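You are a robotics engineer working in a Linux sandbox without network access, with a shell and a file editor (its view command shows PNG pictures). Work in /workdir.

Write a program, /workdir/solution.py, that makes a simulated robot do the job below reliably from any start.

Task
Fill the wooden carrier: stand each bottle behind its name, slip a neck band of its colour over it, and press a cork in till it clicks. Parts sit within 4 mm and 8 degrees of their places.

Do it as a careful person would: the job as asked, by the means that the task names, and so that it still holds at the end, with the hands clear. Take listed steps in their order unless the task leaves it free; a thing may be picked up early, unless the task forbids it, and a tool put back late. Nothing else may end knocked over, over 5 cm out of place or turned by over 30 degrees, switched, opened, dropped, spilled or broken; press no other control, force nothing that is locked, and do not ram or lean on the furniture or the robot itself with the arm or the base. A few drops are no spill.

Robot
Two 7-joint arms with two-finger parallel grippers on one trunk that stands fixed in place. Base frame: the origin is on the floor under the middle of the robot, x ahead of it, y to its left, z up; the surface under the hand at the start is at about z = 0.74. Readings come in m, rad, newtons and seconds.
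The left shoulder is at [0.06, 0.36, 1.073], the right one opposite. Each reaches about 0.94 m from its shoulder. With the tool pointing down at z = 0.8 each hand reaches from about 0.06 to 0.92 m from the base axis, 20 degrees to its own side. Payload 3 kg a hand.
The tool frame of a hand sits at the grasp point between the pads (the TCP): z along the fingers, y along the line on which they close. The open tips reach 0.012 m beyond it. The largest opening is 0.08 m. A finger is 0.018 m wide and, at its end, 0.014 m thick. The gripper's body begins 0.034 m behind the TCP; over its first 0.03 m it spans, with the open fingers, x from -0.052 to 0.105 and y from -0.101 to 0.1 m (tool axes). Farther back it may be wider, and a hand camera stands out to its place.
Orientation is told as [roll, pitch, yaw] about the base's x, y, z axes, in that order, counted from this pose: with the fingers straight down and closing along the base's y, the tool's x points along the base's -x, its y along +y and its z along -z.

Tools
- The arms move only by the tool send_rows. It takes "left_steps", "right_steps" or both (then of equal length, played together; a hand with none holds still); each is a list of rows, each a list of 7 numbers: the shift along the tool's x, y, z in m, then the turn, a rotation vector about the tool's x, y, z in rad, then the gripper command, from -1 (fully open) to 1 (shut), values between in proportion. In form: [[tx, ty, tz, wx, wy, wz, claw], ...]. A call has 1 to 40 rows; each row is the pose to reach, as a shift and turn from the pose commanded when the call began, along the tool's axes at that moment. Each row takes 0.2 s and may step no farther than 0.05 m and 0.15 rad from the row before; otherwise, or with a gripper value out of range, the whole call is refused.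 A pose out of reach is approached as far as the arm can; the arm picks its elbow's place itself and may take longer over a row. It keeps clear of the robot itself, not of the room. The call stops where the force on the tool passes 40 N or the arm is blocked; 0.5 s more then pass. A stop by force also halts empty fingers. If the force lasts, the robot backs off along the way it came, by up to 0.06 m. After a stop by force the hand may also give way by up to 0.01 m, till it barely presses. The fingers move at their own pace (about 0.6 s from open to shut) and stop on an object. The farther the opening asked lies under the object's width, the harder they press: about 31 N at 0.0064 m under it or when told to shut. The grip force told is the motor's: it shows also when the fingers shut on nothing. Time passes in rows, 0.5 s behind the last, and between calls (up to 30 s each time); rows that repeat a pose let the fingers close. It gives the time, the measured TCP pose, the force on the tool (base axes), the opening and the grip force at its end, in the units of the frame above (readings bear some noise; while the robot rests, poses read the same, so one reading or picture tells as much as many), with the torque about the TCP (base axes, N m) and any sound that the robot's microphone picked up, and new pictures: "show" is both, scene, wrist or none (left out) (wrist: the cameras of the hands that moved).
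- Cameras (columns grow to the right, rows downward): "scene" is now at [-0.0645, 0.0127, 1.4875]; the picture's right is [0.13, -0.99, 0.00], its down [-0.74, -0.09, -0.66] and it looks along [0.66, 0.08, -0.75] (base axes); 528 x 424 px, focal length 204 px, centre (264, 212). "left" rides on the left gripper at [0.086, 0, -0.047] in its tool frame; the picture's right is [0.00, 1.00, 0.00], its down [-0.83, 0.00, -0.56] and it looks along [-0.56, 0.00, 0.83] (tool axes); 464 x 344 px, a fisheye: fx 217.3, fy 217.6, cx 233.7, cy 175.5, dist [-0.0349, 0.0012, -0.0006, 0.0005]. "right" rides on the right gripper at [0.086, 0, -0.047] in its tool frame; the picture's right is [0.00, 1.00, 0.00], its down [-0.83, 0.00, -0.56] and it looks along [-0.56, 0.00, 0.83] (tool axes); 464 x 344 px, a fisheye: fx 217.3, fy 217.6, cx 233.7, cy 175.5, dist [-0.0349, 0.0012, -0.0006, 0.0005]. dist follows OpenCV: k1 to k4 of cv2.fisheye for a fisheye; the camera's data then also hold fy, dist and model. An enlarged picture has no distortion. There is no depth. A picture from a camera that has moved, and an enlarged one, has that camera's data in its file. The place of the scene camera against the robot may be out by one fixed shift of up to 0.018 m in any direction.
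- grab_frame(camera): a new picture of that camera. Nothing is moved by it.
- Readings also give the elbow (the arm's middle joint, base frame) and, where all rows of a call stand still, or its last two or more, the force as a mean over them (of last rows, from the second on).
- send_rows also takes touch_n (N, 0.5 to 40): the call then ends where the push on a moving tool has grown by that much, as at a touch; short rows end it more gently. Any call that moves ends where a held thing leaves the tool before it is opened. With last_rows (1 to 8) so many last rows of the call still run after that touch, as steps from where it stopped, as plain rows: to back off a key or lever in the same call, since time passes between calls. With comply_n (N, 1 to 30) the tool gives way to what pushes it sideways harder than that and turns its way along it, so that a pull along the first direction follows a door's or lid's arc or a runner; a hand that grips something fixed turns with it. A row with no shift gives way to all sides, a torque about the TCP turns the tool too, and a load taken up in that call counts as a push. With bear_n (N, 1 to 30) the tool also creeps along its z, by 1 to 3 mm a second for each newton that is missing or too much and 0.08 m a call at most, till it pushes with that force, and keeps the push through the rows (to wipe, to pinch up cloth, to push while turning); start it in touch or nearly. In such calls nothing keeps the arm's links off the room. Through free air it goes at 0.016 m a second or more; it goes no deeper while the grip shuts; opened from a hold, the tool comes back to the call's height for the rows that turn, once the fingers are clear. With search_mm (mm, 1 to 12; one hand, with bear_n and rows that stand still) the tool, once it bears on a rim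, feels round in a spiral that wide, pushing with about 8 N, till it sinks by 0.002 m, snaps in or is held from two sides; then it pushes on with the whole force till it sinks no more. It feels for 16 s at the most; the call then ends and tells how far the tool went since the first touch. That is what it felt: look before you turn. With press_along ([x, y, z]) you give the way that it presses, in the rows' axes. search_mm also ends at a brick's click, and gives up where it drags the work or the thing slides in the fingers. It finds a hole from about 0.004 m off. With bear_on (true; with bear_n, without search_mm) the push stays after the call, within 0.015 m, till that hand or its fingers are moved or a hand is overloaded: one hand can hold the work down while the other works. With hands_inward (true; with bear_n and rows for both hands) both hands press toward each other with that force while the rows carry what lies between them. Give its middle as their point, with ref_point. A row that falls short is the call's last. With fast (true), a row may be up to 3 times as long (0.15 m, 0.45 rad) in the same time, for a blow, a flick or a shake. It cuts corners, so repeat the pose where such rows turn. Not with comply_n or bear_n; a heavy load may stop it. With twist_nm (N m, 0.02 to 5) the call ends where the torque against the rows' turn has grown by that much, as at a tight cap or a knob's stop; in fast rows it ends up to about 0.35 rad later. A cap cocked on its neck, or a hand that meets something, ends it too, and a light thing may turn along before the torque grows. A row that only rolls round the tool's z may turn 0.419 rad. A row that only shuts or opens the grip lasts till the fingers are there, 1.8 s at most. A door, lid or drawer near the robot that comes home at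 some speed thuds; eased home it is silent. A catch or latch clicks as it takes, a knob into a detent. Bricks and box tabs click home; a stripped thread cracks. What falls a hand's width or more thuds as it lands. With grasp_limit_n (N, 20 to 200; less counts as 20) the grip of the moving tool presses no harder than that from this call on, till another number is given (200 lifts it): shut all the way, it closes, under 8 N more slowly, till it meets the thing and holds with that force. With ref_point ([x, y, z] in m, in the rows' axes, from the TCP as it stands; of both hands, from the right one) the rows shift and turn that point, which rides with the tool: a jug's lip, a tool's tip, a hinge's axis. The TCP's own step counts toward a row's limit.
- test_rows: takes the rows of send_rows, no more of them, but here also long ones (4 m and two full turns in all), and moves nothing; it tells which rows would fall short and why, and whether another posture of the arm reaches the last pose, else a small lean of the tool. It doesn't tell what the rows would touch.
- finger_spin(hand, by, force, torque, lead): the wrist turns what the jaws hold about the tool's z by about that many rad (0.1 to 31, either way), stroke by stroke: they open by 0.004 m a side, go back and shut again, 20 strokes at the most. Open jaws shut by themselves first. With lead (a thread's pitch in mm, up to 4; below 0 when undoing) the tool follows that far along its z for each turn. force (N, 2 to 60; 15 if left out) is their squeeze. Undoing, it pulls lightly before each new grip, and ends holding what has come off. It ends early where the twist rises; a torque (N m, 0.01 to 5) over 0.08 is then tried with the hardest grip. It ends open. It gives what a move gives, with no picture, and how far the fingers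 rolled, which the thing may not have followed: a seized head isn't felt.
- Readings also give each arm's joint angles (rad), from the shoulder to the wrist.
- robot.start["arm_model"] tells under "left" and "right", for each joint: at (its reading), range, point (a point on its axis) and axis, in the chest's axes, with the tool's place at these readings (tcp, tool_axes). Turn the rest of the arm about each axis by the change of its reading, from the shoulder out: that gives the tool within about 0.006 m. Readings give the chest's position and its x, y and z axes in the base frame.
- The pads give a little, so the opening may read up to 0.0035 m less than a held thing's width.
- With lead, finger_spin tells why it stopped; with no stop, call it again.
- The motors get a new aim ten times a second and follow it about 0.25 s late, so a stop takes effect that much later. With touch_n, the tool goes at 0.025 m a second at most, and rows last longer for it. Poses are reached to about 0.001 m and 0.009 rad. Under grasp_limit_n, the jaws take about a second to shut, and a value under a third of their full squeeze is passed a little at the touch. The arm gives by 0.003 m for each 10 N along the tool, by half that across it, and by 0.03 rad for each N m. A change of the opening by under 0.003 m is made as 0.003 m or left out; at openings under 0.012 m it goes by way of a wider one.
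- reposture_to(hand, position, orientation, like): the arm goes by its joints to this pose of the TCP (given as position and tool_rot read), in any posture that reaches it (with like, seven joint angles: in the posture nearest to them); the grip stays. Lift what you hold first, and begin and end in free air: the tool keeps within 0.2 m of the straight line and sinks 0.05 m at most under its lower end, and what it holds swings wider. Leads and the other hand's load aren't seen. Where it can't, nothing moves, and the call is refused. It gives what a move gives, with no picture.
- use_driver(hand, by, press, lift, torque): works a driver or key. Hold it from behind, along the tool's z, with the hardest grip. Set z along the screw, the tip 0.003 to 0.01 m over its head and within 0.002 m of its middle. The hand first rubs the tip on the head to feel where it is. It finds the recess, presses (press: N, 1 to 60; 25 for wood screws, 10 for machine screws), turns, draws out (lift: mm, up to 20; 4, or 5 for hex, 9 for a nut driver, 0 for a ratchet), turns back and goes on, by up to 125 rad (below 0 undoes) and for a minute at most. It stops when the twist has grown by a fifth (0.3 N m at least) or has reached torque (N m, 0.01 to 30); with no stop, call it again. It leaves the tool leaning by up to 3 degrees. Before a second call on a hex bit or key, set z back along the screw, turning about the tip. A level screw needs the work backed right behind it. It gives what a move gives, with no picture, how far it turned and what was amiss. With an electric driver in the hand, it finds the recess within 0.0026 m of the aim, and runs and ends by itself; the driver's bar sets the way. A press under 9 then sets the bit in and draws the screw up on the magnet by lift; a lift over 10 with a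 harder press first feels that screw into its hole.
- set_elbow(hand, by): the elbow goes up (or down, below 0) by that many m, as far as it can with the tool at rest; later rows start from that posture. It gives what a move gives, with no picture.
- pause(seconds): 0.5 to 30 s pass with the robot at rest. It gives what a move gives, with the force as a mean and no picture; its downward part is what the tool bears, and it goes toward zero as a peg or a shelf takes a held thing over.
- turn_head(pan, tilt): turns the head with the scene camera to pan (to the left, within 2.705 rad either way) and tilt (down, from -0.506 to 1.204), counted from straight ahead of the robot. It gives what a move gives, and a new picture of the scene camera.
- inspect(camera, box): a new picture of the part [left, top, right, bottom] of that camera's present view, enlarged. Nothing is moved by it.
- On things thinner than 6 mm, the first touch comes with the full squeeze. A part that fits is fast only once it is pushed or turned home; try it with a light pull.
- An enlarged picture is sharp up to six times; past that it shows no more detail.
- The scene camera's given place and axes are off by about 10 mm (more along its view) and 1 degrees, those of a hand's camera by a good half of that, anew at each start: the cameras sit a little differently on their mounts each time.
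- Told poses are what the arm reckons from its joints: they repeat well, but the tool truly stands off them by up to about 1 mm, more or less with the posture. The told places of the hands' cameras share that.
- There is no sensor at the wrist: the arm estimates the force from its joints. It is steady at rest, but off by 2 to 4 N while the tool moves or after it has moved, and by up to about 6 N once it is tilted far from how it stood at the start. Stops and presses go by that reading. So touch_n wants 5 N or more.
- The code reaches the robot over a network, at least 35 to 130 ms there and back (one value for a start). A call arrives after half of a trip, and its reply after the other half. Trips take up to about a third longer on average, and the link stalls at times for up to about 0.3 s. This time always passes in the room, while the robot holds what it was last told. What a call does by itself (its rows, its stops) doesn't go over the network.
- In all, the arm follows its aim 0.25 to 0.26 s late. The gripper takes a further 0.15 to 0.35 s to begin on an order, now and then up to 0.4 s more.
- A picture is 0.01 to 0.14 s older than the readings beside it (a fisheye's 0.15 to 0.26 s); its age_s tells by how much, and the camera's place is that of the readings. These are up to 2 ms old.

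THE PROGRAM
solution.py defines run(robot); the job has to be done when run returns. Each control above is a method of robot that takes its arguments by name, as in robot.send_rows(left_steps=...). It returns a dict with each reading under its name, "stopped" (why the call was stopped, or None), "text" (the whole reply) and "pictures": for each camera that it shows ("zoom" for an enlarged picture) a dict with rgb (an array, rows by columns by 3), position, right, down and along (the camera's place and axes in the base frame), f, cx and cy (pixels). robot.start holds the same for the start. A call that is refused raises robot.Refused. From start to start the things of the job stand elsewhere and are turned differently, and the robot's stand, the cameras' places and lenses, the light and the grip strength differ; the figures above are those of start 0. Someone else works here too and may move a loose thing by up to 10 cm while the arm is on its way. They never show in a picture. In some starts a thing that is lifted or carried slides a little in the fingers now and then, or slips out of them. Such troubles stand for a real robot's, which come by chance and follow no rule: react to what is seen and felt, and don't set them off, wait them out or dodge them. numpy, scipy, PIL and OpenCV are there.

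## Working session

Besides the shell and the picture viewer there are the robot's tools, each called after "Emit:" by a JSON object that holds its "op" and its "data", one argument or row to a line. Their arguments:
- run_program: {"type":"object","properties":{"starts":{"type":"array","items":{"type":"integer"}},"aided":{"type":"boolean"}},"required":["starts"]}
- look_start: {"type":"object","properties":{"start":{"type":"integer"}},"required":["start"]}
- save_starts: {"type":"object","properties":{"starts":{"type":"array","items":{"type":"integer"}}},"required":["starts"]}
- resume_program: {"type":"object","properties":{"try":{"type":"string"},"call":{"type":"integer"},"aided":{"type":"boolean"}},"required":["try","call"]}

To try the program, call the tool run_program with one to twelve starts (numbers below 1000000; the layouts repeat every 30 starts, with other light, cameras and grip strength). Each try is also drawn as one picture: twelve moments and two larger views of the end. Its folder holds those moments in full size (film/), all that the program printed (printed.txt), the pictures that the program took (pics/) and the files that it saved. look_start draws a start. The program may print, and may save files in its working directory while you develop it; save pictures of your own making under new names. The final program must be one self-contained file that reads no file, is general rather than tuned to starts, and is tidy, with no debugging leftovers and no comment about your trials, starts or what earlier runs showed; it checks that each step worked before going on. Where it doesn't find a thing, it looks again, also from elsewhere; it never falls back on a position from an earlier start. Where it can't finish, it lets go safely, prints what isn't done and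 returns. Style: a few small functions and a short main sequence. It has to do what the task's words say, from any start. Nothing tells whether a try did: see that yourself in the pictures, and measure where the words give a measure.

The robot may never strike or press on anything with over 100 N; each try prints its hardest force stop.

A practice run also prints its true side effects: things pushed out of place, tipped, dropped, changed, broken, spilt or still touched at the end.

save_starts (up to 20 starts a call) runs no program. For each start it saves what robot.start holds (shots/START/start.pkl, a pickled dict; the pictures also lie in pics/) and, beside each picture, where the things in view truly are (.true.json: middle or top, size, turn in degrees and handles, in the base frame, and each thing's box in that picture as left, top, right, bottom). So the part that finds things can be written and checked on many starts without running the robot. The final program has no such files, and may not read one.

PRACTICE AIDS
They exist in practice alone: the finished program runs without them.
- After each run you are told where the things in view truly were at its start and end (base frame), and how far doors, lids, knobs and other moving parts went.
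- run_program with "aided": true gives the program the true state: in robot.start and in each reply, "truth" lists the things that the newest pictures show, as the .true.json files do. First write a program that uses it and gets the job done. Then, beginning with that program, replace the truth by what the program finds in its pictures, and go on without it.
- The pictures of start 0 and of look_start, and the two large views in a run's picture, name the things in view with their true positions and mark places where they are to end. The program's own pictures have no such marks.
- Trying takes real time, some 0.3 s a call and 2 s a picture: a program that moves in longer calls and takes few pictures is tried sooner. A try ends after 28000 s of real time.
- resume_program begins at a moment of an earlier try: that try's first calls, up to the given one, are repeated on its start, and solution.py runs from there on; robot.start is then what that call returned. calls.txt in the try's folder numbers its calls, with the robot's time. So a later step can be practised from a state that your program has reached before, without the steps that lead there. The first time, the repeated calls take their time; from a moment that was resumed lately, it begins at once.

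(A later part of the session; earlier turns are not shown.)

Emit:
{"op": "run_program", "data": {
  "starts": [102,103,104,105,106,107,108,109,120,121]
}}

```text
start 102: the program ran to its end; ended at 1020 s after 539 calls; force stops 2, the hardest at 46 N; side effects: none; picture: runs/037_start102/film.png
truly, at the start (base frame, m): wooden carrier middle [0.654, 0.095, 0.767], turned -91.0 degrees; cherry cordial bottle middle [0.663, 0.397, 0.8], turned 128.0 degrees; neck band middle [0.542, -0.066, 0.748], turned -100.0 degrees; cherry cordial bottle middle [0.51, 0.276, 0.8], turned -100.0 degrees; neck band middle [0.526, 0.139, 0.748], turned -104.0 degrees; quince cordial bottle middle [0.749, 0.344, 0.8], turned -70.0 degrees; neck band middle [0.489, 0.081, 0.748], turned -110.0 degrees; quince cordial bottle middle [0.619, 0.264, 0.8], turned -98.0 degrees; neck band middle [0.483, -0.121, 0.748], turned -72.0 degrees; mint cordial bottle middle [0.551, 0.382, 0.8], turned -71.0 degrees; neck band middle [0.452, 0.167, 0.748], turned -73.0 degrees; mint cordial bottle middle [0.708, 0.262, 0.8], turned -82.0 degrees; neck band middle [0.452, 0.018, 0.748], turned -67.0 degrees; cork stopper middle [0.409, -0.081, 0.754], turned 18.0 degrees; cork stopper middle [0.784, 0.143, 0.754], turned 13.0 degrees; cork stopper middle [0.842, -0.136, 0.754], turned 178.0 degrees
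truly, at the end (base frame, m): wooden carrier middle [0.654, 0.095, 0.767], turned -91.0 degrees; cherry cordial bottle middle [0.622, 0.163, 0.811], turned 105.0 degrees; neck band middle [0.622, 0.162, 0.847], turned -146.0 degrees; cherry cordial bottle middle [0.69, 0.161, 0.811], turned -116.0 degrees; neck band middle [0.691, 0.161, 0.847], turned -142.0 degrees; quince cordial bottle middle [0.688, 0.094, 0.811], turned -93.0 degrees; neck band middle [0.622, 0.094, 0.847], turned -117.0 degrees; quince cordial bottle middle [0.621, 0.095, 0.811], turned -120.0 degrees; neck band middle [0.688, 0.094, 0.847], turned -65.0 degrees; mint cordial bottle middle [0.619, 0.028, 0.811], turned -99.0 degrees; neck band middle [0.689, 0.026, 0.847], turned -80.0 degrees; mint cordial bottle middle [0.688, 0.026, 0.811], turned -104.0 degrees; neck band middle [0.62, 0.03, 0.847], turned -76.0 degrees; cork stopper middle [0.688, 0.026, 0.87], turned 35.0 degrees; cork stopper middle [0.69, 0.161, 0.87], turned 150.0 degrees; cork stopper middle [0.622, 0.163, 0.87], turned 16.0 degrees
DROP cork [ 0.48 -0.12  0.94]
Setback: emulated slip
DROP cork [0.62 0.03 0.91]
Setback: emulated slip
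Setback: the right arm fell short of its goal
Setback: the left arm fell short of its goal
DROP cork [0.48 0.03 0.94]
Setback: the right arm fell short of its goal
Setback: the left arm fell short of its goal
Setback: the left arm fell short of its goal
Setback: the cork does not click
Setback: the cork does not click

start 103: the program ran to its end; ended at 896 s after 465 calls; force stops 0; side effects: none; picture: runs/037_start103/film.png
truly, at the start (base frame, m): wooden carrier middle [0.754, 0.053, 0.767], turned -91.0 degrees; cherry cordial bottle middle [0.766, 0.317, 0.8], turned -67.0 degrees; neck band middle [0.55, -0.104, 0.748], turned -99.0 degrees; cherry cordial bottle middle [0.675, 0.223, 0.8], turned -115.0 degrees; neck band middle [0.586, 0.073, 0.748], turned -111.0 degrees; quince cordial bottle middle [0.849, 0.332, 0.8], turned 17.0 degrees; neck band middle [0.595, 0.004, 0.748], turned -91.0 degrees; quince cordial bottle middle [0.763, 0.242, 0.8], turned -97.0 degrees; neck band middle [0.654, -0.241, 0.748], turned -102.0 degrees; mint cordial bottle middle [0.651, 0.309, 0.8], turned -67.0 degrees; neck band middle [0.593, 0.209, 0.748], turned 129.0 degrees; mint cordial bottle middle [0.849, 0.25, 0.8], turned -98.0 degrees; neck band middle [0.612, -0.062, 0.748], turned -90.0 degrees; cork stopper middle [0.589, -0.253, 0.754], turned 75.0 degrees; cork stopper middle [0.9, -0.069, 0.754], turned -85.0 degrees; cork stopper middle [0.669, -0.151, 0.754], turned 5.0 degrees
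truly, at the end (base frame, m): wooden carrier middle [0.754, 0.053, 0.767], turned -91.0 degrees; cherry cordial bottle middle [0.722, 0.122, 0.811], turned -89.0 degrees; neck band middle [0.722, 0.123, 0.847], turned -91.0 degrees; cherry cordial bottle middle [0.789, 0.12, 0.811], turned -122.0 degrees; neck band middle [0.79, 0.12, 0.847], turned -119.0 degrees; quince cordial bottle middle [0.721, 0.053, 0.811], turned -6.0 degrees; neck band middle [0.789, 0.053, 0.847], turned -99.0 degrees; quince cordial bottle middle [0.789, 0.053, 0.811], turned -111.0 degrees; neck band middle [0.721, 0.053, 0.847], turned -79.0 degrees; mint cordial bottle middle [0.787, -0.016, 0.811], turned -90.0 degrees; neck band middle [0.787, -0.016, 0.847], turned 99.0 degrees; mint cordial bottle middle [0.72, -0.014, 0.811], turned -120.0 degrees; neck band middle [0.72, -0.015, 0.847], turned -89.0 degrees; cork stopper middle [0.72, -0.014, 0.87], turned 98.0 degrees; cork stopper middle [0.789, 0.12, 0.87], turned 162.0 degrees; cork stopper middle [0.721, 0.053, 0.87], turned -25.0 degrees
Setback: the band is not where it was
Setback: the band is not where it was
DROP band [ 0.65 -0.24  0.79]
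Setback: emulated slip
DROP cork [0.79 0.12 0.94]
Setback: emulated slip
No cork is to be seen for the front left hole.
No cork is to be seen for the front left hole.
Not done: the cork at the front left hole.

start 104: the program ran to its end; ended at 906 s after 513 calls; force stops 0; side effects: none; picture: runs/037_start104/film.png
truly, at the start (base frame, m): wooden carrier middle [0.632, 0.206, 0.767], turned -88.0 degrees; cherry cordial bottle middle [0.668, 0.48, 0.8], turned -86.0 degrees; neck band middle [0.532, 0.045, 0.748], turned -77.0 degrees; cherry cordial bottle middle [0.552, 0.372, 0.8], turned -101.0 degrees; neck band middle [0.499, 0.23, 0.748], turned 97.0 degrees; quince cordial bottle middle [0.805, 0.415, 0.8], turned -52.0 degrees; neck band middle [0.49, 0.169, 0.748], turned -88.0 degrees; quince cordial bottle middle [0.655, 0.382, 0.8], turned -108.0 degrees; neck band middle [0.518, -0.119, 0.748], turned -57.0 degrees; mint cordial bottle middle [0.597, 0.462, 0.8], turned -55.0 degrees; neck band middle [0.513, 0.293, 0.748], turned -86.0 degrees; mint cordial bottle middle [0.766, 0.335, 0.8], turned -103.0 degrees; neck band middle [0.498, 0.099, 0.748], turned -87.0 degrees; cork stopper middle [0.436, 0.248, 0.754], turned -38.0 degrees; cork stopper middle [0.525, -0.188, 0.754], turned 131.0 degrees; cork stopper middle [0.83, 0.211, 0.754], turned 0.0 degrees
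truly, at the end (base frame, m): wooden carrier middle [0.632, 0.206, 0.767], turned -88.0 degrees; cherry cordial bottle middle [0.595, 0.274, 0.811], turned -101.0 degrees; neck band middle [0.666, 0.276, 0.847], turned -122.0 degrees; cherry cordial bottle middle [0.664, 0.276, 0.811], turned -101.0 degrees; neck band middle [0.595, 0.273, 0.847], turned 58.0 degrees; quince cordial bottle middle [0.599, 0.206, 0.811], turned -82.0 degrees; neck band middle [0.599, 0.204, 0.847], turned -122.0 degrees; quince cordial bottle middle [0.666, 0.208, 0.811], turned -130.0 degrees; neck band middle [0.667, 0.208, 0.847], turned -45.0 degrees; mint cordial bottle middle [0.601, 0.138, 0.811], turned -84.0 degrees; neck band middle [0.602, 0.137, 0.847], turned -100.0 degrees; mint cordial bottle middle [0.669, 0.141, 0.811], turned -124.0 degrees; neck band middle [0.67, 0.14, 0.847], turned -117.0 degrees; cork stopper middle [0.669, 0.141, 0.87], turned -47.0 degrees; cork stopper middle [0.666, 0.208, 0.87], turned 153.0 degrees; cork stopper middle [0.601, 0.138, 0.87], turned -14.0 degrees
DROP band [0.6  0.2  0.91]
Setback: emulated slip
DROP cork [0.64 0.12 0.94]
Setback: emulated slip
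Setback: no hand can get at the cork
Setback: no hand can get at the cork
Setback: no hand can get at the cork
Setback: no hand can get at the cork
Setback: no hand can get at the cork
Setback: no hand can get at the cork
Setback: no hand can get at the cork
Setback: no hand can get at the cork
Setback: no hand can get at the cork
Setback: no hand can get at the cork
Setback: no hand can get at the cork
Setback: no hand can get at the cork
Setback: no hand can get at the cork
Setback: no hand can get at the cork
Setback: no hand can get at the cork
Setback: no hand can get at the cork
Setback: no hand can get at the cork
Setback: no hand can get at the cork
Setback: no hand can get at the cork
Setback: no hand can get at the cork
Setback: no hand can get at the cork
Setback: no hand can get at the cork
Setback: no hand can get at the cork
Setback: no hand can get at the cork
Not done: the cork at the front left hole.

start 105: the program ran to its end; ended at 618 s after 366 calls; force stops 0; side effects: none; picture: runs/037_start105/film.png
truly, at the start (base frame, m): wooden carrier middle [0.654, 0.098, 0.767], turned -88.0 degrees; cherry cordial bottle middle [0.649, 0.392, 0.8], turned -80.0 degrees; neck band middle [0.436, 0.044, 0.748], turned -68.0 degrees; cherry cordial bottle middle [0.573, 0.269, 0.8], turned 16.0 degrees; neck band middle [0.496, 0.144, 0.748], turned -86.0 degrees; quince cordial bottle middle [0.718, 0.391, 0.8], turned -103.0 degrees; neck band middle [0.528, 0.086, 0.748], turned -87.0 degrees; quince cordial bottle middle [0.659, 0.287, 0.8], turned -89.0 degrees; neck band middle [0.444, -0.056, 0.748], turned 53.0 degrees; mint cordial bottle middle [0.553, 0.357, 0.8], turned -63.0 degrees; neck band middle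 [0.512, 0.22, 0.748], turned -92.0 degrees; mint cordial bottle middle [0.722, 0.275, 0.8], turned -101.0 degrees; neck band middle [0.523, 0.011, 0.748], turned -80.0 degrees; cork stopper middle [0.553, -0.303, 0.754], turned 98.0 degrees; cork stopper middle [0.758, -0.105, 0.754], turned 104.0 degrees; cork stopper middle [0.858, -0.122, 0.754], turned -167.0 degrees
truly, at the end (base frame, m): wooden carrier middle [0.654, 0.098, 0.767], turned -88.0 degrees; cherry cordial bottle middle [0.619, 0.166, 0.811], turned -103.0 degrees; neck band middle [0.687, 0.167, 0.847], turned -67.0 degrees; cherry cordial bottle middle [0.686, 0.167, 0.811], turned 1.0 degrees; neck band middle [0.619, 0.165, 0.847], turned -101.0 degrees; quince cordial bottle middle [0.62, 0.097, 0.811], turned -133.0 degrees; neck band middle [0.621, 0.096, 0.847], turned -117.0 degrees; quince cordial bottle middle [0.688, 0.099, 0.811], turned -109.0 degrees; neck band middle [0.689, 0.099, 0.847], turned 57.0 degrees; mint cordial bottle middle [0.689, 0.031, 0.811], turned -93.0 degrees; neck band middle [0.689, 0.031, 0.847], turned -114.0 degrees; mint cordial bottle middle [0.622, 0.029, 0.811], turned -139.0 degrees; neck band middle [0.622, 0.03, 0.847], turned -118.0 degrees; cork stopper middle [0.688, 0.099, 0.87], turned 117.0 degrees; cork stopper middle [0.622, 0.029, 0.87], turned 149.0 degrees; cork stopper middle [0.62, 0.097, 0.87], turned -152.0 degrees
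DROP cork [0.58 0.03 0.94]
Setback: emulated slip
DROP cork [0.69 0.1  0.91]
Setback: the cork is not in the fingers

start 106: the program ran to its end; ended at 1131 s after 577 calls; force stops 0; side effects: none; picture: runs/037_start106/film.png
truly, at the start (base frame, m): wooden carrier middle [0.695, 0.1, 0.767], turned -90.0 degrees; cherry cordial bottle middle [0.7, 0.363, 0.8], turned -65.0 degrees; neck band middle [0.605, -0.128, 0.748], turned -89.0 degrees; cherry cordial bottle middle [0.542, 0.253, 0.8], turned -136.0 degrees; neck band middle [0.566, 0.12, 0.748], turned -91.0 degrees; quince cordial bottle middle [0.856, 0.362, 0.8], turned -74.0 degrees; neck band middle [0.582, 0.063, 0.748], turned -85.0 degrees; quince cordial bottle middle [0.698, 0.29, 0.8], turned -96.0 degrees; neck band middle [0.466, -0.192, 0.748], turned -59.0 degrees; mint cordial bottle middle [0.559, 0.371, 0.8], turned -43.0 degrees; neck band middle [0.58, 0.178, 0.748], turned 179.0 degrees; mint cordial bottle middle [0.807, 0.282, 0.8], turned -83.0 degrees; neck band middle [0.59, -0.059, 0.748], turned -81.0 degrees; cork stopper middle [0.89, -0.124, 0.754], turned 59.0 degrees; cork stopper middle [0.498, 0.105, 0.754], turned 122.0 degrees; cork stopper middle [0.644, -0.286, 0.754], turned -77.0 degrees
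truly, at the end (base frame, m): wooden carrier middle [0.695, 0.1, 0.767], turned -90.0 degrees; cherry cordial bottle middle [0.729, 0.168, 0.811], turned -88.0 degrees; neck band middle [0.729, 0.167, 0.847], turned -119.0 degrees; cherry cordial bottle middle [0.661, 0.167, 0.811], turned -143.0 degrees; neck band middle [0.662, 0.167, 0.847], turned -121.0 degrees; quince cordial bottle middle [0.662, 0.1, 0.811], turned -97.0 degrees; neck band middle [0.662, 0.099, 0.847], turned -109.0 degrees; quince cordial bottle middle [0.73, 0.099, 0.811], turned -110.0 degrees; neck band middle [0.731, 0.098, 0.847], turned -43.0 degrees; mint cordial bottle middle [0.729, 0.031, 0.811], turned -66.0 degrees; neck band middle [0.661, 0.031, 0.847], turned -31.0 degrees; mint cordial bottle middle [0.662, 0.032, 0.811], turned -106.0 degrees; neck band middle [0.73, 0.031, 0.847], turned -126.0 degrees; cork stopper middle [0.662, 0.1, 0.87], turned -111.0 degrees; cork stopper middle [0.729, 0.031, 0.87], turned 129.0 degrees; cork stopper middle [0.662, 0.032, 0.87], turned -53.0 degrees
DROP band [0.61 0.12 0.93]
Setback: emulated slip
No band is to be seen for the front right hole.
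DROP cork [0.44 0.2  0.8 ]
Setback: emulated slip
DROP cork [ 0.83 -0.07  0.95]
Setback: emulated slip
Setback: stopped in row 33 (right hand): the held thing left the tool; the commanded pose is now the measured one

start 107: the program ran to its end; ended at 689 s after 382 calls; force stops 0; side effects: none; picture: runs/037_start107/film.png
truly, at the start (base frame, m): wooden carrier middle [0.639, 0.199, 0.767], turned -90.0 degrees; cherry cordial bottle middle [0.658, 0.461, 0.8], turned -152.0 degrees; neck band middle [0.442, 0.161, 0.748], turned -99.0 degrees; cherry cordial bottle middle [0.577, 0.369, 0.8], turned -119.0 degrees; neck band middle [0.499, 0.223, 0.748], turned -93.0 degrees; quince cordial bottle middle [0.838, 0.434, 0.8], turned 7.0 degrees; neck band middle [0.518, 0.166, 0.748], turned -85.0 degrees; quince cordial bottle middle [0.668, 0.393, 0.8], turned -91.0 degrees; neck band middle [0.439, 0.095, 0.748], turned -15.0 degrees; mint cordial bottle middle [0.553, 0.475, 0.8], turned -32.0 degrees; neck band middle [0.509, 0.325, 0.748], turned -83.0 degrees; mint cordial bottle middle [0.762, 0.315, 0.8], turned -98.0 degrees; neck band middle [0.517, 0.105, 0.748], turned -102.0 degrees; cork stopper middle [0.432, 0.041, 0.754], turned -85.0 degrees; cork stopper middle [0.738, -0.196, 0.754], turned -19.0 degrees; cork stopper middle [0.765, 0.203, 0.754], turned 38.0 degrees
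truly, at the end (base frame, m): wooden carrier middle [0.639, 0.199, 0.767], turned -90.0 degrees; cherry cordial bottle middle [0.606, 0.267, 0.811], turned -160.0 degrees; neck band middle [0.673, 0.267, 0.847], turned -106.0 degrees; cherry cordial bottle middle [0.674, 0.267, 0.811], turned -126.0 degrees; neck band middle [0.607, 0.266, 0.847], turned -116.0 degrees; quince cordial bottle middle [0.673, 0.199, 0.811], turned -16.0 degrees; neck band middle [0.605, 0.198, 0.847], turned -119.0 degrees; quince cordial bottle middle [0.604, 0.199, 0.811], turned -114.0 degrees; neck band middle [0.673, 0.198, 0.847], turned 0.0 degrees; mint cordial bottle middle [0.673, 0.131, 0.811], turned -69.0 degrees; neck band middle [0.674, 0.13, 0.847], turned -61.0 degrees; mint cordial bottle middle [0.606, 0.131, 0.811], turned -120.0 degrees; neck band middle [0.606, 0.132, 0.847], turned -161.0 degrees; cork stopper middle [0.674, 0.267, 0.87], turned -85.0 degrees; cork stopper middle [0.604, 0.199, 0.87], turned 10.0 degrees; cork stopper middle [0.673, 0.131, 0.87], turned 45.0 degrees
DROP band [0.61 0.2  0.89]
Setback: the band is not in the fingers
DROP cork [0.37 0.06 0.93]
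Setback: emulated slip
DROP cork [0.6  0.2  0.88]

start 108: the program ran to its end; ended at 654 s after 359 calls; force stops 0; side effects: none; picture: runs/037_start108/film.png
truly, at the start (base frame, m): wooden carrier middle [0.645, 0.1, 0.767], turned -90.0 degrees; cherry cordial bottle middle [0.653, 0.349, 0.8], turned -70.0 degrees; neck band middle [0.427, 0.05, 0.748], turned -161.0 degrees; cherry cordial bottle middle [0.575, 0.273, 0.8], turned -115.0 degrees; neck band middle [0.467, 0.124, 0.748], turned -81.0 degrees; quince cordial bottle middle [0.833, 0.371, 0.8], turned 56.0 degrees; neck band middle [0.524, 0.124, 0.748], turned -111.0 degrees; quince cordial bottle middle [0.646, 0.283, 0.8], turned -90.0 degrees; neck band middle [0.562, -0.25, 0.748], turned 176.0 degrees; mint cordial bottle middle [0.577, 0.394, 0.8], turned -92.0 degrees; neck band middle [0.457, 0.198, 0.748], turned -100.0 degrees; mint cordial bottle middle [0.763, 0.271, 0.8], turned -91.0 degrees; neck band middle [0.511, 0.014, 0.748], turned -109.0 degrees; cork stopper middle [0.507, -0.153, 0.754], turned 111.0 degrees; cork stopper middle [0.567, -0.15, 0.754], turned 126.0 degrees; cork stopper middle [0.735, -0.056, 0.754], turned -19.0 degrees
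truly, at the end (base frame, m): wooden carrier middle [0.645, 0.1, 0.767], turned -90.0 degrees; cherry cordial bottle middle [0.679, 0.169, 0.811], turned -93.0 degrees; neck band middle [0.61, 0.166, 0.847], turned -161.0 degrees; cherry cordial bottle middle [0.611, 0.167, 0.811], turned -130.0 degrees; neck band middle [0.679, 0.168, 0.847], turned -90.0 degrees; quince cordial bottle middle [0.612, 0.1, 0.811], turned 36.0 degrees; neck band middle [0.68, 0.1, 0.847], turned -149.0 degrees; quince cordial bottle middle [0.678, 0.1, 0.811], turned -105.0 degrees; neck band middle [0.611, 0.1, 0.847], turned -154.0 degrees; mint cordial bottle middle [0.611, 0.033, 0.811], turned -123.0 degrees; neck band middle [0.679, 0.032, 0.847], turned -109.0 degrees; mint cordial bottle middle [0.679, 0.032, 0.811], turned -115.0 degrees; neck band middle [0.611, 0.032, 0.847], turned -125.0 degrees; cork stopper middle [0.678, 0.1, 0.87], turned 117.0 degrees; cork stopper middle [0.679, 0.169, 0.87], turned 88.0 degrees; cork stopper middle [0.612, 0.1, 0.87], turned 45.0 degrees
Setback: the band is not where it was
Setback: the band is not where it was
DROP band [0.43 0.05 0.79]
Setback: emulated slip
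DROP cork [0.61 0.1  0.91]
Setback: emulated slip

start 109: the program ran to its end; ended at 643 s after 365 calls; force stops 0; side effects: none; picture: runs/037_start109/film.png
truly, at the start (base frame, m): wooden carrier middle [0.686, 0.003, 0.767], turned -86.0 degrees; cherry cordial bottle middle [0.65, 0.254, 0.8], turned -78.0 degrees; neck band middle [0.546, -0.157, 0.748], turned -96.0 degrees; cherry cordial bottle middle [0.55, 0.17, 0.8], turned -100.0 degrees; neck band middle [0.558, 0.044, 0.748], turned -65.0 degrees; quince cordial bottle middle [0.816, 0.251, 0.8], turned -102.0 degrees; neck band middle [0.518, -0.027, 0.748], turned 24.0 degrees; quince cordial bottle middle [0.656, 0.178, 0.8], turned -104.0 degrees; neck band middle [0.41, -0.11, 0.748], turned -76.0 degrees; mint cordial bottle middle [0.51, 0.271, 0.8], turned -97.0 degrees; neck band middle [0.464, 0.104, 0.748], turned -96.0 degrees; mint cordial bottle middle [0.731, 0.18, 0.8], turned -105.0 degrees; neck band middle [0.537, -0.094, 0.748], turned -85.0 degrees; cork stopper middle [0.515, -0.279, 0.754], turned 129.0 degrees; cork stopper middle [0.64, -0.405, 0.754], turned 125.0 degrees; cork stopper middle [0.437, -0.019, 0.754], turned 165.0 degrees
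truly, at the end (base frame, m): wooden carrier middle [0.686, 0.003, 0.767], turned -86.0 degrees; cherry cordial bottle middle [0.647, 0.068, 0.811], turned -100.0 degrees; neck band middle [0.648, 0.067, 0.847], turned -111.0 degrees; cherry cordial bottle middle [0.714, 0.073, 0.811], turned -100.0 degrees; neck band middle [0.715, 0.074, 0.847], turned -88.0 degrees; quince cordial bottle middle [0.72, 0.006, 0.811], turned -125.0 degrees; neck band middle [0.72, 0.005, 0.847], turned 24.0 degrees; quince cordial bottle middle [0.652, 0.0, 0.811], turned -119.0 degrees; neck band middle [0.654, 0.0, 0.847], turned -83.0 degrees; mint cordial bottle middle [0.658, -0.067, 0.811], turned -127.0 degrees; neck band middle [0.726, -0.061, 0.847], turned -96.0 degrees; mint cordial bottle middle [0.726, -0.062, 0.811], turned -119.0 degrees; neck band middle [0.658, -0.068, 0.847], turned -100.0 degrees; cork stopper middle [0.714, 0.073, 0.87], turned 158.0 degrees; cork stopper middle [0.658, -0.067, 0.87], turned -167.0 degrees; cork stopper middle [0.726, -0.062, 0.87], turned 179.0 degrees
DROP band [ 0.55 -0.16  0.79]
Setback: emulated slip
DROP cork [0.72 0.01 0.94]
Setback: emulated slip
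Setback: the cork is not in the fingers
Setback: the cork is not where it was
DROP cork [ 0.65 -0.    0.9 ]
Setback: the cork is not in the fingers

start 120: the program ran to its end; ended at 616 s after 346 calls; force stops 0; side effects: none; picture: runs/037_start120/film.png
truly, at the start (base frame, m): wooden carrier middle [0.732, 0.094, 0.767], turned -85.0 degrees; cherry cordial bottle middle [0.705, 0.353, 0.8], turned -68.0 degrees; neck band middle [0.601, -0.054, 0.748], turned -67.0 degrees; cherry cordial bottle middle [0.568, 0.274, 0.8], turned -106.0 degrees; neck band middle [0.551, 0.127, 0.748], turned -6.0 degrees; quince cordial bottle middle [0.866, 0.32, 0.8], turned -58.0 degrees; neck band middle [0.528, 0.075, 0.748], turned -86.0 degrees; quince cordial bottle middle [0.713, 0.269, 0.8], turned -79.0 degrees; neck band middle [0.49, -0.105, 0.748], turned -79.0 degrees; mint cordial bottle middle [0.625, 0.374, 0.8], turned -74.0 degrees; neck band middle [0.572, 0.194, 0.748], turned -71.0 degrees; mint cordial bottle middle [0.783, 0.277, 0.8], turned -103.0 degrees; neck band middle [0.559, 0.015, 0.748], turned -101.0 degrees; cork stopper middle [0.477, 0.07, 0.754], turned -6.0 degrees; cork stopper middle [0.463, 0.143, 0.754], turned 45.0 degrees; cork stopper middle [0.876, -0.067, 0.754], turned 113.0 degrees
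truly, at the end (base frame, m): wooden carrier middle [0.732, 0.094, 0.767], turned -85.0 degrees; cherry cordial bottle middle [0.761, 0.165, 0.811], turned -83.0 degrees; neck band middle [0.761, 0.164, 0.847], turned -82.0 degrees; cherry cordial bottle middle [0.693, 0.16, 0.811], turned -121.0 degrees; neck band middle [0.694, 0.159, 0.847], turned -10.0 degrees; quince cordial bottle middle [0.699, 0.092, 0.811], turned -81.0 degrees; neck band middle [0.7, 0.092, 0.847], turned -154.0 degrees; quince cordial bottle middle [0.767, 0.097, 0.811], turned -94.0 degrees; neck band middle [0.766, 0.096, 0.847], turned -66.0 degrees; mint cordial bottle middle [0.704, 0.024, 0.811], turned -104.0 degrees; neck band middle [0.704, 0.024, 0.847], turned -85.0 degrees; mint cordial bottle middle [0.771, 0.03, 0.811], turned -118.0 degrees; neck band middle [0.772, 0.03, 0.847], turned -94.0 degrees; cork stopper middle [0.767, 0.097, 0.87], turned 1.0 degrees; cork stopper middle [0.771, 0.03, 0.87], turned 58.0 degrees; cork stopper middle [0.693, 0.16, 0.87], turned 162.0 degrees
DROP band [0.7  0.16 0.87]
Setback: the cork is not where it was
Setback: the cork is not where it was
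DROP cork [0.7  0.02 0.91]
Setback: emulated slip
DROP cork [0.7  0.09 0.89]

start 121: the program ran to its end; ended at 577 s after 324 calls; force stops 0; side effects: none; picture: runs/037_start121/film.png
truly, at the start (base frame, m): wooden carrier middle [0.669, 0.093, 0.767], turned -86.0 degrees; cherry cordial bottle middle [0.649, 0.376, 0.8], turned -76.0 degrees; neck band middle [0.484, -0.037, 0.748], turned -94.0 degrees; cherry cordial bottle middle [0.505, 0.272, 0.8], turned -103.0 degrees; neck band middle [0.518, 0.127, 0.748], turned 105.0 degrees; quince cordial bottle middle [0.736, 0.393, 0.8], turned -53.0 degrees; neck band middle [0.545, 0.072, 0.748], turned -94.0 degrees; quince cordial bottle middle [0.615, 0.273, 0.8], turned -115.0 degrees; neck band middle [0.479, -0.164, 0.748], turned -93.0 degrees; mint cordial bottle middle [0.525, 0.345, 0.8], turned -63.0 degrees; neck band middle [0.437, 0.114, 0.748], turned -97.0 degrees; mint cordial bottle middle [0.741, 0.294, 0.8], turned -71.0 degrees; neck band middle [0.462, 0.028, 0.748], turned 177.0 degrees; cork stopper middle [0.567, -0.131, 0.754], turned -116.0 degrees; cork stopper middle [0.546, -0.242, 0.754], turned -11.0 degrees; cork stopper middle [0.836, -0.127, 0.754], turned 61.0 degrees
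truly, at the end (base frame, m): wooden carrier middle [0.669, 0.093, 0.767], turned -86.0 degrees; cherry cordial bottle middle [0.698, 0.164, 0.811], turned -91.0 degrees; neck band middle [0.698, 0.165, 0.847], turned -79.0 degrees; cherry cordial bottle middle [0.629, 0.158, 0.811], turned -118.0 degrees; neck band middle [0.63, 0.158, 0.847], turned 90.0 degrees; quince cordial bottle middle [0.635, 0.091, 0.811], turned -75.0 degrees; neck band middle [0.636, 0.09, 0.847], turned -117.0 degrees; quince cordial bottle middle [0.703, 0.096, 0.811], turned -130.0 degrees; neck band middle [0.703, 0.096, 0.847], turned -70.0 degrees; mint cordial bottle middle [0.707, 0.027, 0.811], turned -93.0 degrees; neck band middle [0.641, 0.023, 0.847], turned -97.0 degrees; mint cordial bottle middle [0.64, 0.022, 0.811], turned -94.0 degrees; neck band middle [0.708, 0.028, 0.847], turned -175.0 degrees; cork stopper middle [0.698, 0.164, 0.87], turned -146.0 degrees; cork stopper middle [0.64, 0.022, 0.87], turned 6.0 degrees; cork stopper middle [0.629, 0.158, 0.87], turned 90.0 degrees
DROP cork [0.71 0.03 0.91]
Setback: emulated slip
DROP cork [0.64 0.02 0.91]
Setback: emulated slip
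```

```bash
cd /workdir; grep -n "DROP\|SETBACK\|plan\|BRING cork\|REIDENT\|rest cost\|force\|press.*TOUCH\|seen" runs/037_start102/log.txt | awk -F: '$1>380' | cut -c1-260
```

```text
381: 395.1 === BRING cork (0.5, 0)
388: 403.0 plan (0.5, 0) cost 0.10 left cork/cork foot[475.9, -116.1, 740.0] ax[0.0, -0.0, 1.0] s0.92 tw-4 tl-0 True
391: 407.2 plan (0.5, 0) cost 0.10 left cork/cork foot[476.0, -116.3, 740.0] ax[0.0, -0.0, 1.0] s0.97 tw-4 tl-0 True
394: 410.5 seen cork/cork foot[476.2, -115.8, 740.0] ax[0.0, -0.0, 1.0] s0.96 d [0.2, 0.5, -0.0]
417: 432.9  #254 l press 13 [690.4, 95.6, 896.5] tw-0 tl0 F [-1.9, -0.9, -0.3] w 0.0 q [0.1, 0.6, 0.4, 1.7, -0.3, 0.9, 0.2] TOUCH heard: snap
419: 433.7 === BRING cork (0.5, 1)
420: 433.7 plan (0.5, 1) cost 0.92 left cork/cork foot[782.9, 143.7, 740.0] ax[0.0, -0.0, 1.0] s0.86 tw-156 tl-0 True
423: 440.4 plan (0.5, 1) cost 0.92 left cork/cork foot[783.7, 144.3, 740.0] ax[0.0, -0.0, 1.0] s0.95 tw-156 tl-0 True
426: 443.7 seen cork/cork foot[784.9, 143.9, 740.0] ax[-0.0, -0.0, 1.0] s0.93 d [1.2, -0.4, -0.0]
451: 470.8  #275 l press 13 [691.6, 162.3, 896.5] tw2 tl0 F [-0.9, -0.2, 0.1] w 0.0 q [0.0, 0.6, 0.3, 1.8, -0.2, 0.8, 0.2] TOUCH heard: snap
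453: 471.6 === BRING cork (-0.5, -1)
454: 471.6 plan (-0.5, -1) cost 0.72 right cork/cork foot[512.9, -225.1, 740.0] ax[0.0, -0.0, 1.0] s0.97 tw-2 tl-0 True
458: 480.4 plan (-0.5, -1) cost 0.02 right cork/cork foot[512.0, -225.0, 740.0] ax[0.0, 0.0, 1.0] s0.97 tw-2 tl-0 True
461: 483.5 seen cork/cork foot[512.3, -225.3, 740.0] ax[0.0, 0.0, 1.0] s0.98 d [0.3, -0.3, -0.0]
467: 493.8 DROP cork [621.0, 28.5, 913.5]
468: 493.8 SETBACK emulated slip
473: 498.6 === BRING cork (-0.5, -1)
481: 512.0 plan (-0.5, -1) cost 1.41 right cork/cork foot[841.0, -134.0, 740.0] ax[0.0, 0.0, 1.0] s0.93 tw-1 tl12 True
485: 522.5 plan (-0.5, -1) cost 0.72 right cork/cork foot[841.3, -134.3, 740.0] ax[0.0, 0.0, 1.0] s0.97 tw-1 tl12 True
488: 525.8 seen cork/cork foot[841.6, -134.2, 740.0] ax[0.0, 0.0, 1.0] s0.97 d [0.3, 0.1, -0.0]
492: 534.4 SETBACK the right arm fell short of its goal
493: 534.4 rest cost 5.0 cork/cork foot[5.3, -0.0, 23.0] ax[-12.0, 0.1, -1.0] s0.97 cork/cork foot[480.0, 30.0, 740.0] ax[0.0, 0.0, 1.0] s0.97
495: 537.8 SETBACK the right arm fell short of its goal
496: 537.8 rest cost 5.0 cork/cork foot[5.3, -0.0, 23.0] ax[-12.0, 0.1, -1.0] s0.97 cork/cork foot[480.0, 30.0, 740.0] ax[0.0, 0.0, 1.0] s0.97
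500: 541.1 rest cost 5.0 cork/cork foot[7.2, 0.4, 21.5] ax[-18.3, 0.0, -0.9] s0.98 cork/cork foot[480.0, 30.0, 740.0] ax[0.0, -0.0, 1.0] s0.98
509: 552.5 === BRING cork (-0.5, -1)
517: 566.0 plan (-0.5, -1) cost 0.01 left cork/cork foot[480.1, 29.8, 740.0] ax[-0.1, -0.1, 1.0] s0.60 tw1 tl-0 True
520: 569.6 plan (-0.5, -1) cost 0.01 left cork/cork foot[481.5, 30.9, 740.0] ax[0.0, -0.0, 1.0] s0.97 tw1 tl-0 True
523: 573.2 seen cork/cork foot[481.8, 31.3, 740.0] ax[0.0, -0.0, 1.0] s0.97 d [0.3, 0.5, -0.0]
527: 581.1 SETBACK the left arm fell short of its goal
528: 581.1 rest cost 5.0 cork/cork foot[-0.1, 0.0, 24.2] ax[-0.2, -0.1, -1.0] s0.97 cork/cork foot[480.0, 30.0, 740.0] ax[0.0, -0.0, 1.0] s0.97
530: 584.4 SETBACK the left arm fell short of its goal
531: 584.4 rest cost 5.0 cork/cork foot[-0.1, 0.0, 24.2] ax[-0.2, -0.1, -1.0] s0.97 cork/cork foot[480.0, 30.0, 740.0] ax[0.0, -0.0, 1.0] s0.97
535: 588.3 DROP cork [477.2, 31.7, 935.5]
536: 588.3 SETBACK emulated slip
541: 593.0 === BRING cork (-0.5, -1)
548: 600.7 plan (-0.5, -1) cost 2.40 right cork/cork foot[801.7, -22.1, 740.0] ax[0.0, 0.0, 1.0] s0.96 tw-2 tl6 True
552: 611.8 plan (-0.5, -1) cost 1.71 right cork/cork foot[802.1, -21.6, 740.0] ax[0.0, 0.0, 1.0] s0.97 tw-2 tl6 True
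555: 615.2 seen cork/cork foot[802.3, -21.7, 740.0] ax[0.0, 0.0, 1.0] s0.97 d [0.1, -0.1, -0.0]
559: 623.3 SETBACK the right arm fell short of its goal
560: 623.3 rest cost 5.0 cork/cork foot[2.8, 0.0, 24.1] ax[-5.9, -0.1, -1.0] s0.97 cork/cork foot[480.0, -20.0, 740.0] ax[0.0, 0.0, 1.0] s0.97
562: 626.7 SETBACK the right arm fell short of its goal
563: 626.7 rest cost 5.0 cork/cork foot[2.8, 0.0, 24.1] ax[-5.9, -0.1, -1.0] s0.97 cork/cork foot[480.0, -20.0, 740.0] ax[0.0, 0.0, 1.0] s0.97
572: 637.8 === BRING cork (-0.5, -1)
580: 651.4 plan (-0.5, -1) cost 0.02 left cork/cork foot[480.2, -18.7, 740.5] ax[-0.0, -0.0, 1.0] s0.60 tw-3 tl-0 True
583: 654.9 plan (-0.5, -1) cost 0.02 left cork/cork foot[480.1, -20.2, 740.0] ax[0.0, -0.0, 1.0] s0.96 tw-3 tl-0 True
586: 658.4 seen cork/cork foot[480.4, -19.7, 740.0] ax[0.0, -0.0, 1.0] s0.96 d [0.3, 0.5, -0.0]
590: 665.7 SETBACK the left arm fell short of its goal
591: 665.7 rest cost 5.0 cork/cork foot[1.0, -0.0, 24.5] ax[-0.0, 0.0, -1.0] s0.96 cork/cork foot[480.0, -20.0, 740.0] ax[-0.0, 0.0, 1.0] s0.96
593: 669.0 SETBACK the left arm fell short of its goal
594: 669.0 rest cost 5.0 cork/cork foot[1.0, -0.0, 24.5] ax[-0.0, 0.0, -1.0] s0.96 cork/cork foot[480.0, -20.0, 740.0] ax[-0.0, 0.0, 1.0] s0.96
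598: 672.4 rest cost 5.0 cork/cork foot[4.3, 0.9, 22.5] ax[-11.1, 0.0, -1.0] s1.00 cork/cork foot[480.0, -20.0, 740.0] ax[0.0, 0.0, 1.0] s1.00
607: 684.0 === BRING cork (-0.5, -1)
614: 691.8 plan (-0.5, -1) cost 0.02 left cork/cork foot[480.2, -20.4, 740.3] ax[-0.0, 0.0, 1.0] s0.60 tw-3 tl-0 True
617: 695.0 plan (-0.5, -1) cost 0.03 left cork/cork foot[480.7, -20.4, 740.0] ax[0.0, -0.0, 1.0] s0.97 tw5 tl-0 True
620: 698.2 seen cork/cork foot[480.7, -20.3, 740.0] ax[0.0, -0.0, 1.0] s0.97 d [0.1, 0.1, -0.0]
630: 709.0 SETBACK the left arm fell short of its goal
631: 709.0 rest cost 5.0 cork/cork foot[6.6, 0.5, 21.1] ax[-24.0, 0.2, -0.9] s1.00 cork/cork foot[480.0, -20.0, 740.0] ax[0.0, -0.0, 1.0] s1.00
633: 712.4 SETBACK the left arm fell short of its goal
634: 712.4 rest cost 5.0 cork/cork foot[6.6, 0.5, 21.1] ax[-24.0, 0.2, -0.9] s1.00 cork/cork foot[470.0, -20.0, 740.0] ax[0.0, -0.0, 1.0] s1.00
643: 723.8 === BRING cork (-0.5, -1)
648: 732.9  #401 l press 8 [621.1, 28.2, 910.9] tw0 tl0 F [0.9, -0.1, 1.4] w 0.0 q [0.0, 0.6, 0.6, 1.8, -0.4, 0.9, 0.3] TOUCH
649: 734.7  #402 l press 15 [622.0, 28.0, 910.9] tw0 tl1 F [-0.1, -1.4, 0.7] w 0.0 q [0.0, 0.6, 0.6, 1.8, -0.4, 0.9, 0.3] TOUCH
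650: 736.8  #403 l press 15 [622.2, 28.4, 910.8] tw1 tl0 F [1.7, -2.8, 3.7] w 0.0 q [0.0, 0.6, 0.6, 1.8, -0.4, 0.9, 0.3] TOUCH
651: 739.0  #404 l press 15 [624.5, 28.0, 911.4] tw1 tl1 F [-1.4, -0.4, 3.0] w 0.0084 q [0.0, 0.6, 0.6, 1.8, -0.4, 0.9, 0.3] stopped in row 9 (left hand): the force on the tool passed its limit at 45 N (the readings are from after the stop); the commanded pose
652: 739.0 SETBACK the cork does not click
655: 742.0 === BRING cork (-0.5, -1)
660: 750.0  #410 l press 8 [620.6, 28.4, 910.9] tw1 tl0 F [0.5, 0.7, 0.5] w 0.0 q [0.0, 0.6, 0.6, 1.8, -0.4, 0.9, 0.3] TOUCH
661: 751.9  #411 l press 15 [623.0, 26.7, 910.9] tw1 tl1 F [-0.2, -1.5, 2.2] w 0.0 q [0.0, 0.6, 0.6, 1.8, -0.4, 0.9, 0.3] TOUCH
662: 754.1  #412 l press 16 [624.9, 25.2, 910.7] tw1 tl1 F [-1.4, -1.2, 3.0] w 0.0 q [0.0, 0.6, 0.6, 1.8, -0.4, 0.9, 0.3] TOUCH
663: 756.5  #413 l press 16 [626.8, 24.8, 911.4] tw0 tl1 F [1.1, 1.8, 2.2] w 0.0084 q [0.0, 0.6, 0.6, 1.8, -0.4, 0.9, 0.3] stopped in row 9 (left hand): the force on the tool passed its limit at 46 N (the readings are from after the stop); the commanded pose i
664: 756.5 SETBACK the cork does not click
667: 759.4 === BRING cork (-0.5, -1)
674: 766.4 plan (-0.5, -1) cost 0.01 left cork/cork foot[470.0, -20.0, 740.0] ax[0.0, -0.0, 1.0] s0.60 tw-2 tl-0 True
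677: 769.9 plan (-0.5, -1) cost 0.01 left cork/cork foot[466.9, -17.7, 740.0] ax[0.0, -0.0, 1.0] s0.97 tw-2 tl-0 True
680: 773.2 seen cork/cork foot[467.6, -17.2, 740.0] ax[0.0, -0.0, 1.0] s0.96 d [0.7, 0.5, -0.0]
697: 793.5  #435 l press 12 [620.8, 28.5, 896.6] tw1 tl0 F [0.7, -2.3, -1.2] w 0.0 q [0.0, 0.6, 0.5, 1.8, -0.4, 0.9, 0.3] TOUCH heard: snap
699: 794.2 === BRING cork (-0.5, 0)
700: 794.2 plan (-0.5, 0) cost 11.67 left cork/cork foot[568.9, -30.5, 755.0] ax[-54.2, 18.6, -0.0] s0.66 tw19 tl33 False
705: 809.6 plan (-0.5, 0) cost 10.52 left cork/cork foot[565.9, -29.6, 755.0] ax[-54.8, 16.7, -0.0] s0.77 tw21 tl33 False
708: 816.7 seen cork/cork foot[566.7, -28.2, 755.0] ax[-54.8, 16.7, -0.0] s0.67 d [0.8, 1.4, -0.0]
711: 820.9 rest cost 7.0 cork/cork foot[-15.4, -0.1, 21.1] ax[48.0, 0.2, -0.5] s0.67 cork/cork foot[490.0, -50.0, 740.0] ax[0.0, 0.0, 1.0] s0.67
718: 834.2 === BRING cork (-0.5, 0)
719: 834.2 plan (-0.5, 0) cost 0.65 left cork/cork foot[489.9, -47.2, 729.3] ax[0.0, -0.0, 1.0] s0.60 tw13 tl-0 True
722: 840.2 plan (-0.5, 0) cost 0.14 left cork/cork foot[490.9, -49.0, 740.0] ax[0.0, -0.0, 1.0] s0.97 tw14 tl-0 True
725: 843.4 seen cork/cork foot[490.9, -48.9, 740.0] ax[0.0, -0.0, 1.0] s0.96 d [0.0, 0.0, -0.0]
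742: 863.0  #465 l press 13 [622.5, 96.7, 896.5] tw3 tl-0 F [0.3, 0.0, -0.9] w 0.0 q [-0.0, 0.5, 0.5, 1.9, -0.3, 0.8, 0.3] TOUCH heard: snap
744: 863.9 === BRING cork (-0.5, 1)
745: 863.9 plan (-0.5, 1) cost 18.28 left cork/cork foot[531.3, 76.1, 768.0] ax[0.0, 0.0, -1.0] s0.89 tw39 tl33 False
750: 879.1 plan (-0.5, 1) cost 18.28 left cork/cork foot[531.1, 75.7, 768.0] ax[0.0, 0.0, -1.0] s0.83 tw39 tl33 False
753: 893.1 seen cork/cork foot[529.9, 75.8, 768.0] ax[-0.0, 0.0, -1.0] s0.51 d [-1.2, 0.0, -0.0]
754: 893.1 REIDENT cork/cork foot[497.2, 78.3, 740.0] ax[-0.0, 0.0, 1.0] s0.11
757: 897.6 rest cost 15.7 cork/cork foot[-6.1, 0.1, -7.8] ax[31.1, -0.1, 0.8] s0.51 cork/cork foot[471.4, 59.0, 759.8] ax[21.3, 52.2, -0.2] s0.51
765: 913.4 === BRING cork (-0.5, 1)
766: 913.4 plan (-0.5, 1) cost 12.26 left cork/cork foot[470.4, 59.7, 759.9] ax[21.3, 52.2, -0.2] s0.60 tw-78 tl-0 False
771: 922.5 plan (-0.5, 1) cost 12.23 left cork/cork foot[468.8, 60.5, 755.0] ax[22.5, 52.7, 0.0] s0.72 tw-79 tl-12 False
775: 938.4 seen cork/cork foot[470.3, 61.0, 755.0] ax[22.5, 52.7, 0.0] s0.57 d [1.5, 0.5, 0.0]
776: 938.4 REIDENT cork/cork foot[475.4, 79.5, 740.0] ax[-0.0, 0.0, 1.0] s0.32
779: 942.4 rest cost 10.4 cork/cork foot[-21.8, 0.0, 2.7] ax[56.0, -0.1, 0.2] s0.57 cork/cork foot[472.0, 60.5, 746.7] ax[19.9, 48.4, 0.4] s0.57
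786: 952.4 === BRING cork (-0.5, 1)
787: 952.4 plan (-0.5, 1) cost 13.18 left cork/cork foot[470.6, 57.3, 742.3] ax[20.4, 49.4, 0.4] s0.60 tw-78 tl-18 False
792: 961.3 plan (-0.5, 1) cost 9.62 left cork/cork foot[468.3, 57.7, 746.7] ax[25.6, 45.6, 0.4] s0.96 tw-85 tl12 False
795: 968.0 seen cork/cork foot[468.4, 57.3, 746.7] ax[25.6, 45.6, 0.4] s0.86 d [0.1, -0.4, -0.0]
798: 972.5 rest cost 6.0 cork/cork foot[-17.6, -0.0, 19.2] ax[46.3, 0.0, -0.6] s0.86 cork/cork foot[480.0, 80.0, 740.0] ax[-0.0, -0.0, 1.0] s0.86
805: 983.4 === BRING cork (-0.5, 1)
806: 983.4 plan (-0.5, 1) cost 0.12 left cork/cork foot[480.9, 80.2, 740.3] ax[0.0, 0.0, 1.0] s0.60 tw4 tl-0 True
809: 989.6 plan (-0.5, 1) cost 0.12 left cork/cork foot[480.7, 80.2, 740.0] ax[0.0, -0.0, 1.0] s0.97 tw4 tl-0 True
812: 993.0 seen cork/cork foot[480.8, 80.5, 740.0] ax[0.0, -0.0, 1.0] s0.97 d [0.1, 0.2, -0.0]
835:1014.6  #526 l press 12 [623.9, 163.7, 896.4] tw-3 tl0 F [0.1, 0.6, -1.8] w 0.0 q [0.4, 0.4, -0.1, 2.0, 0.0, 0.7, -0.1] TOUCH heard: snap
```

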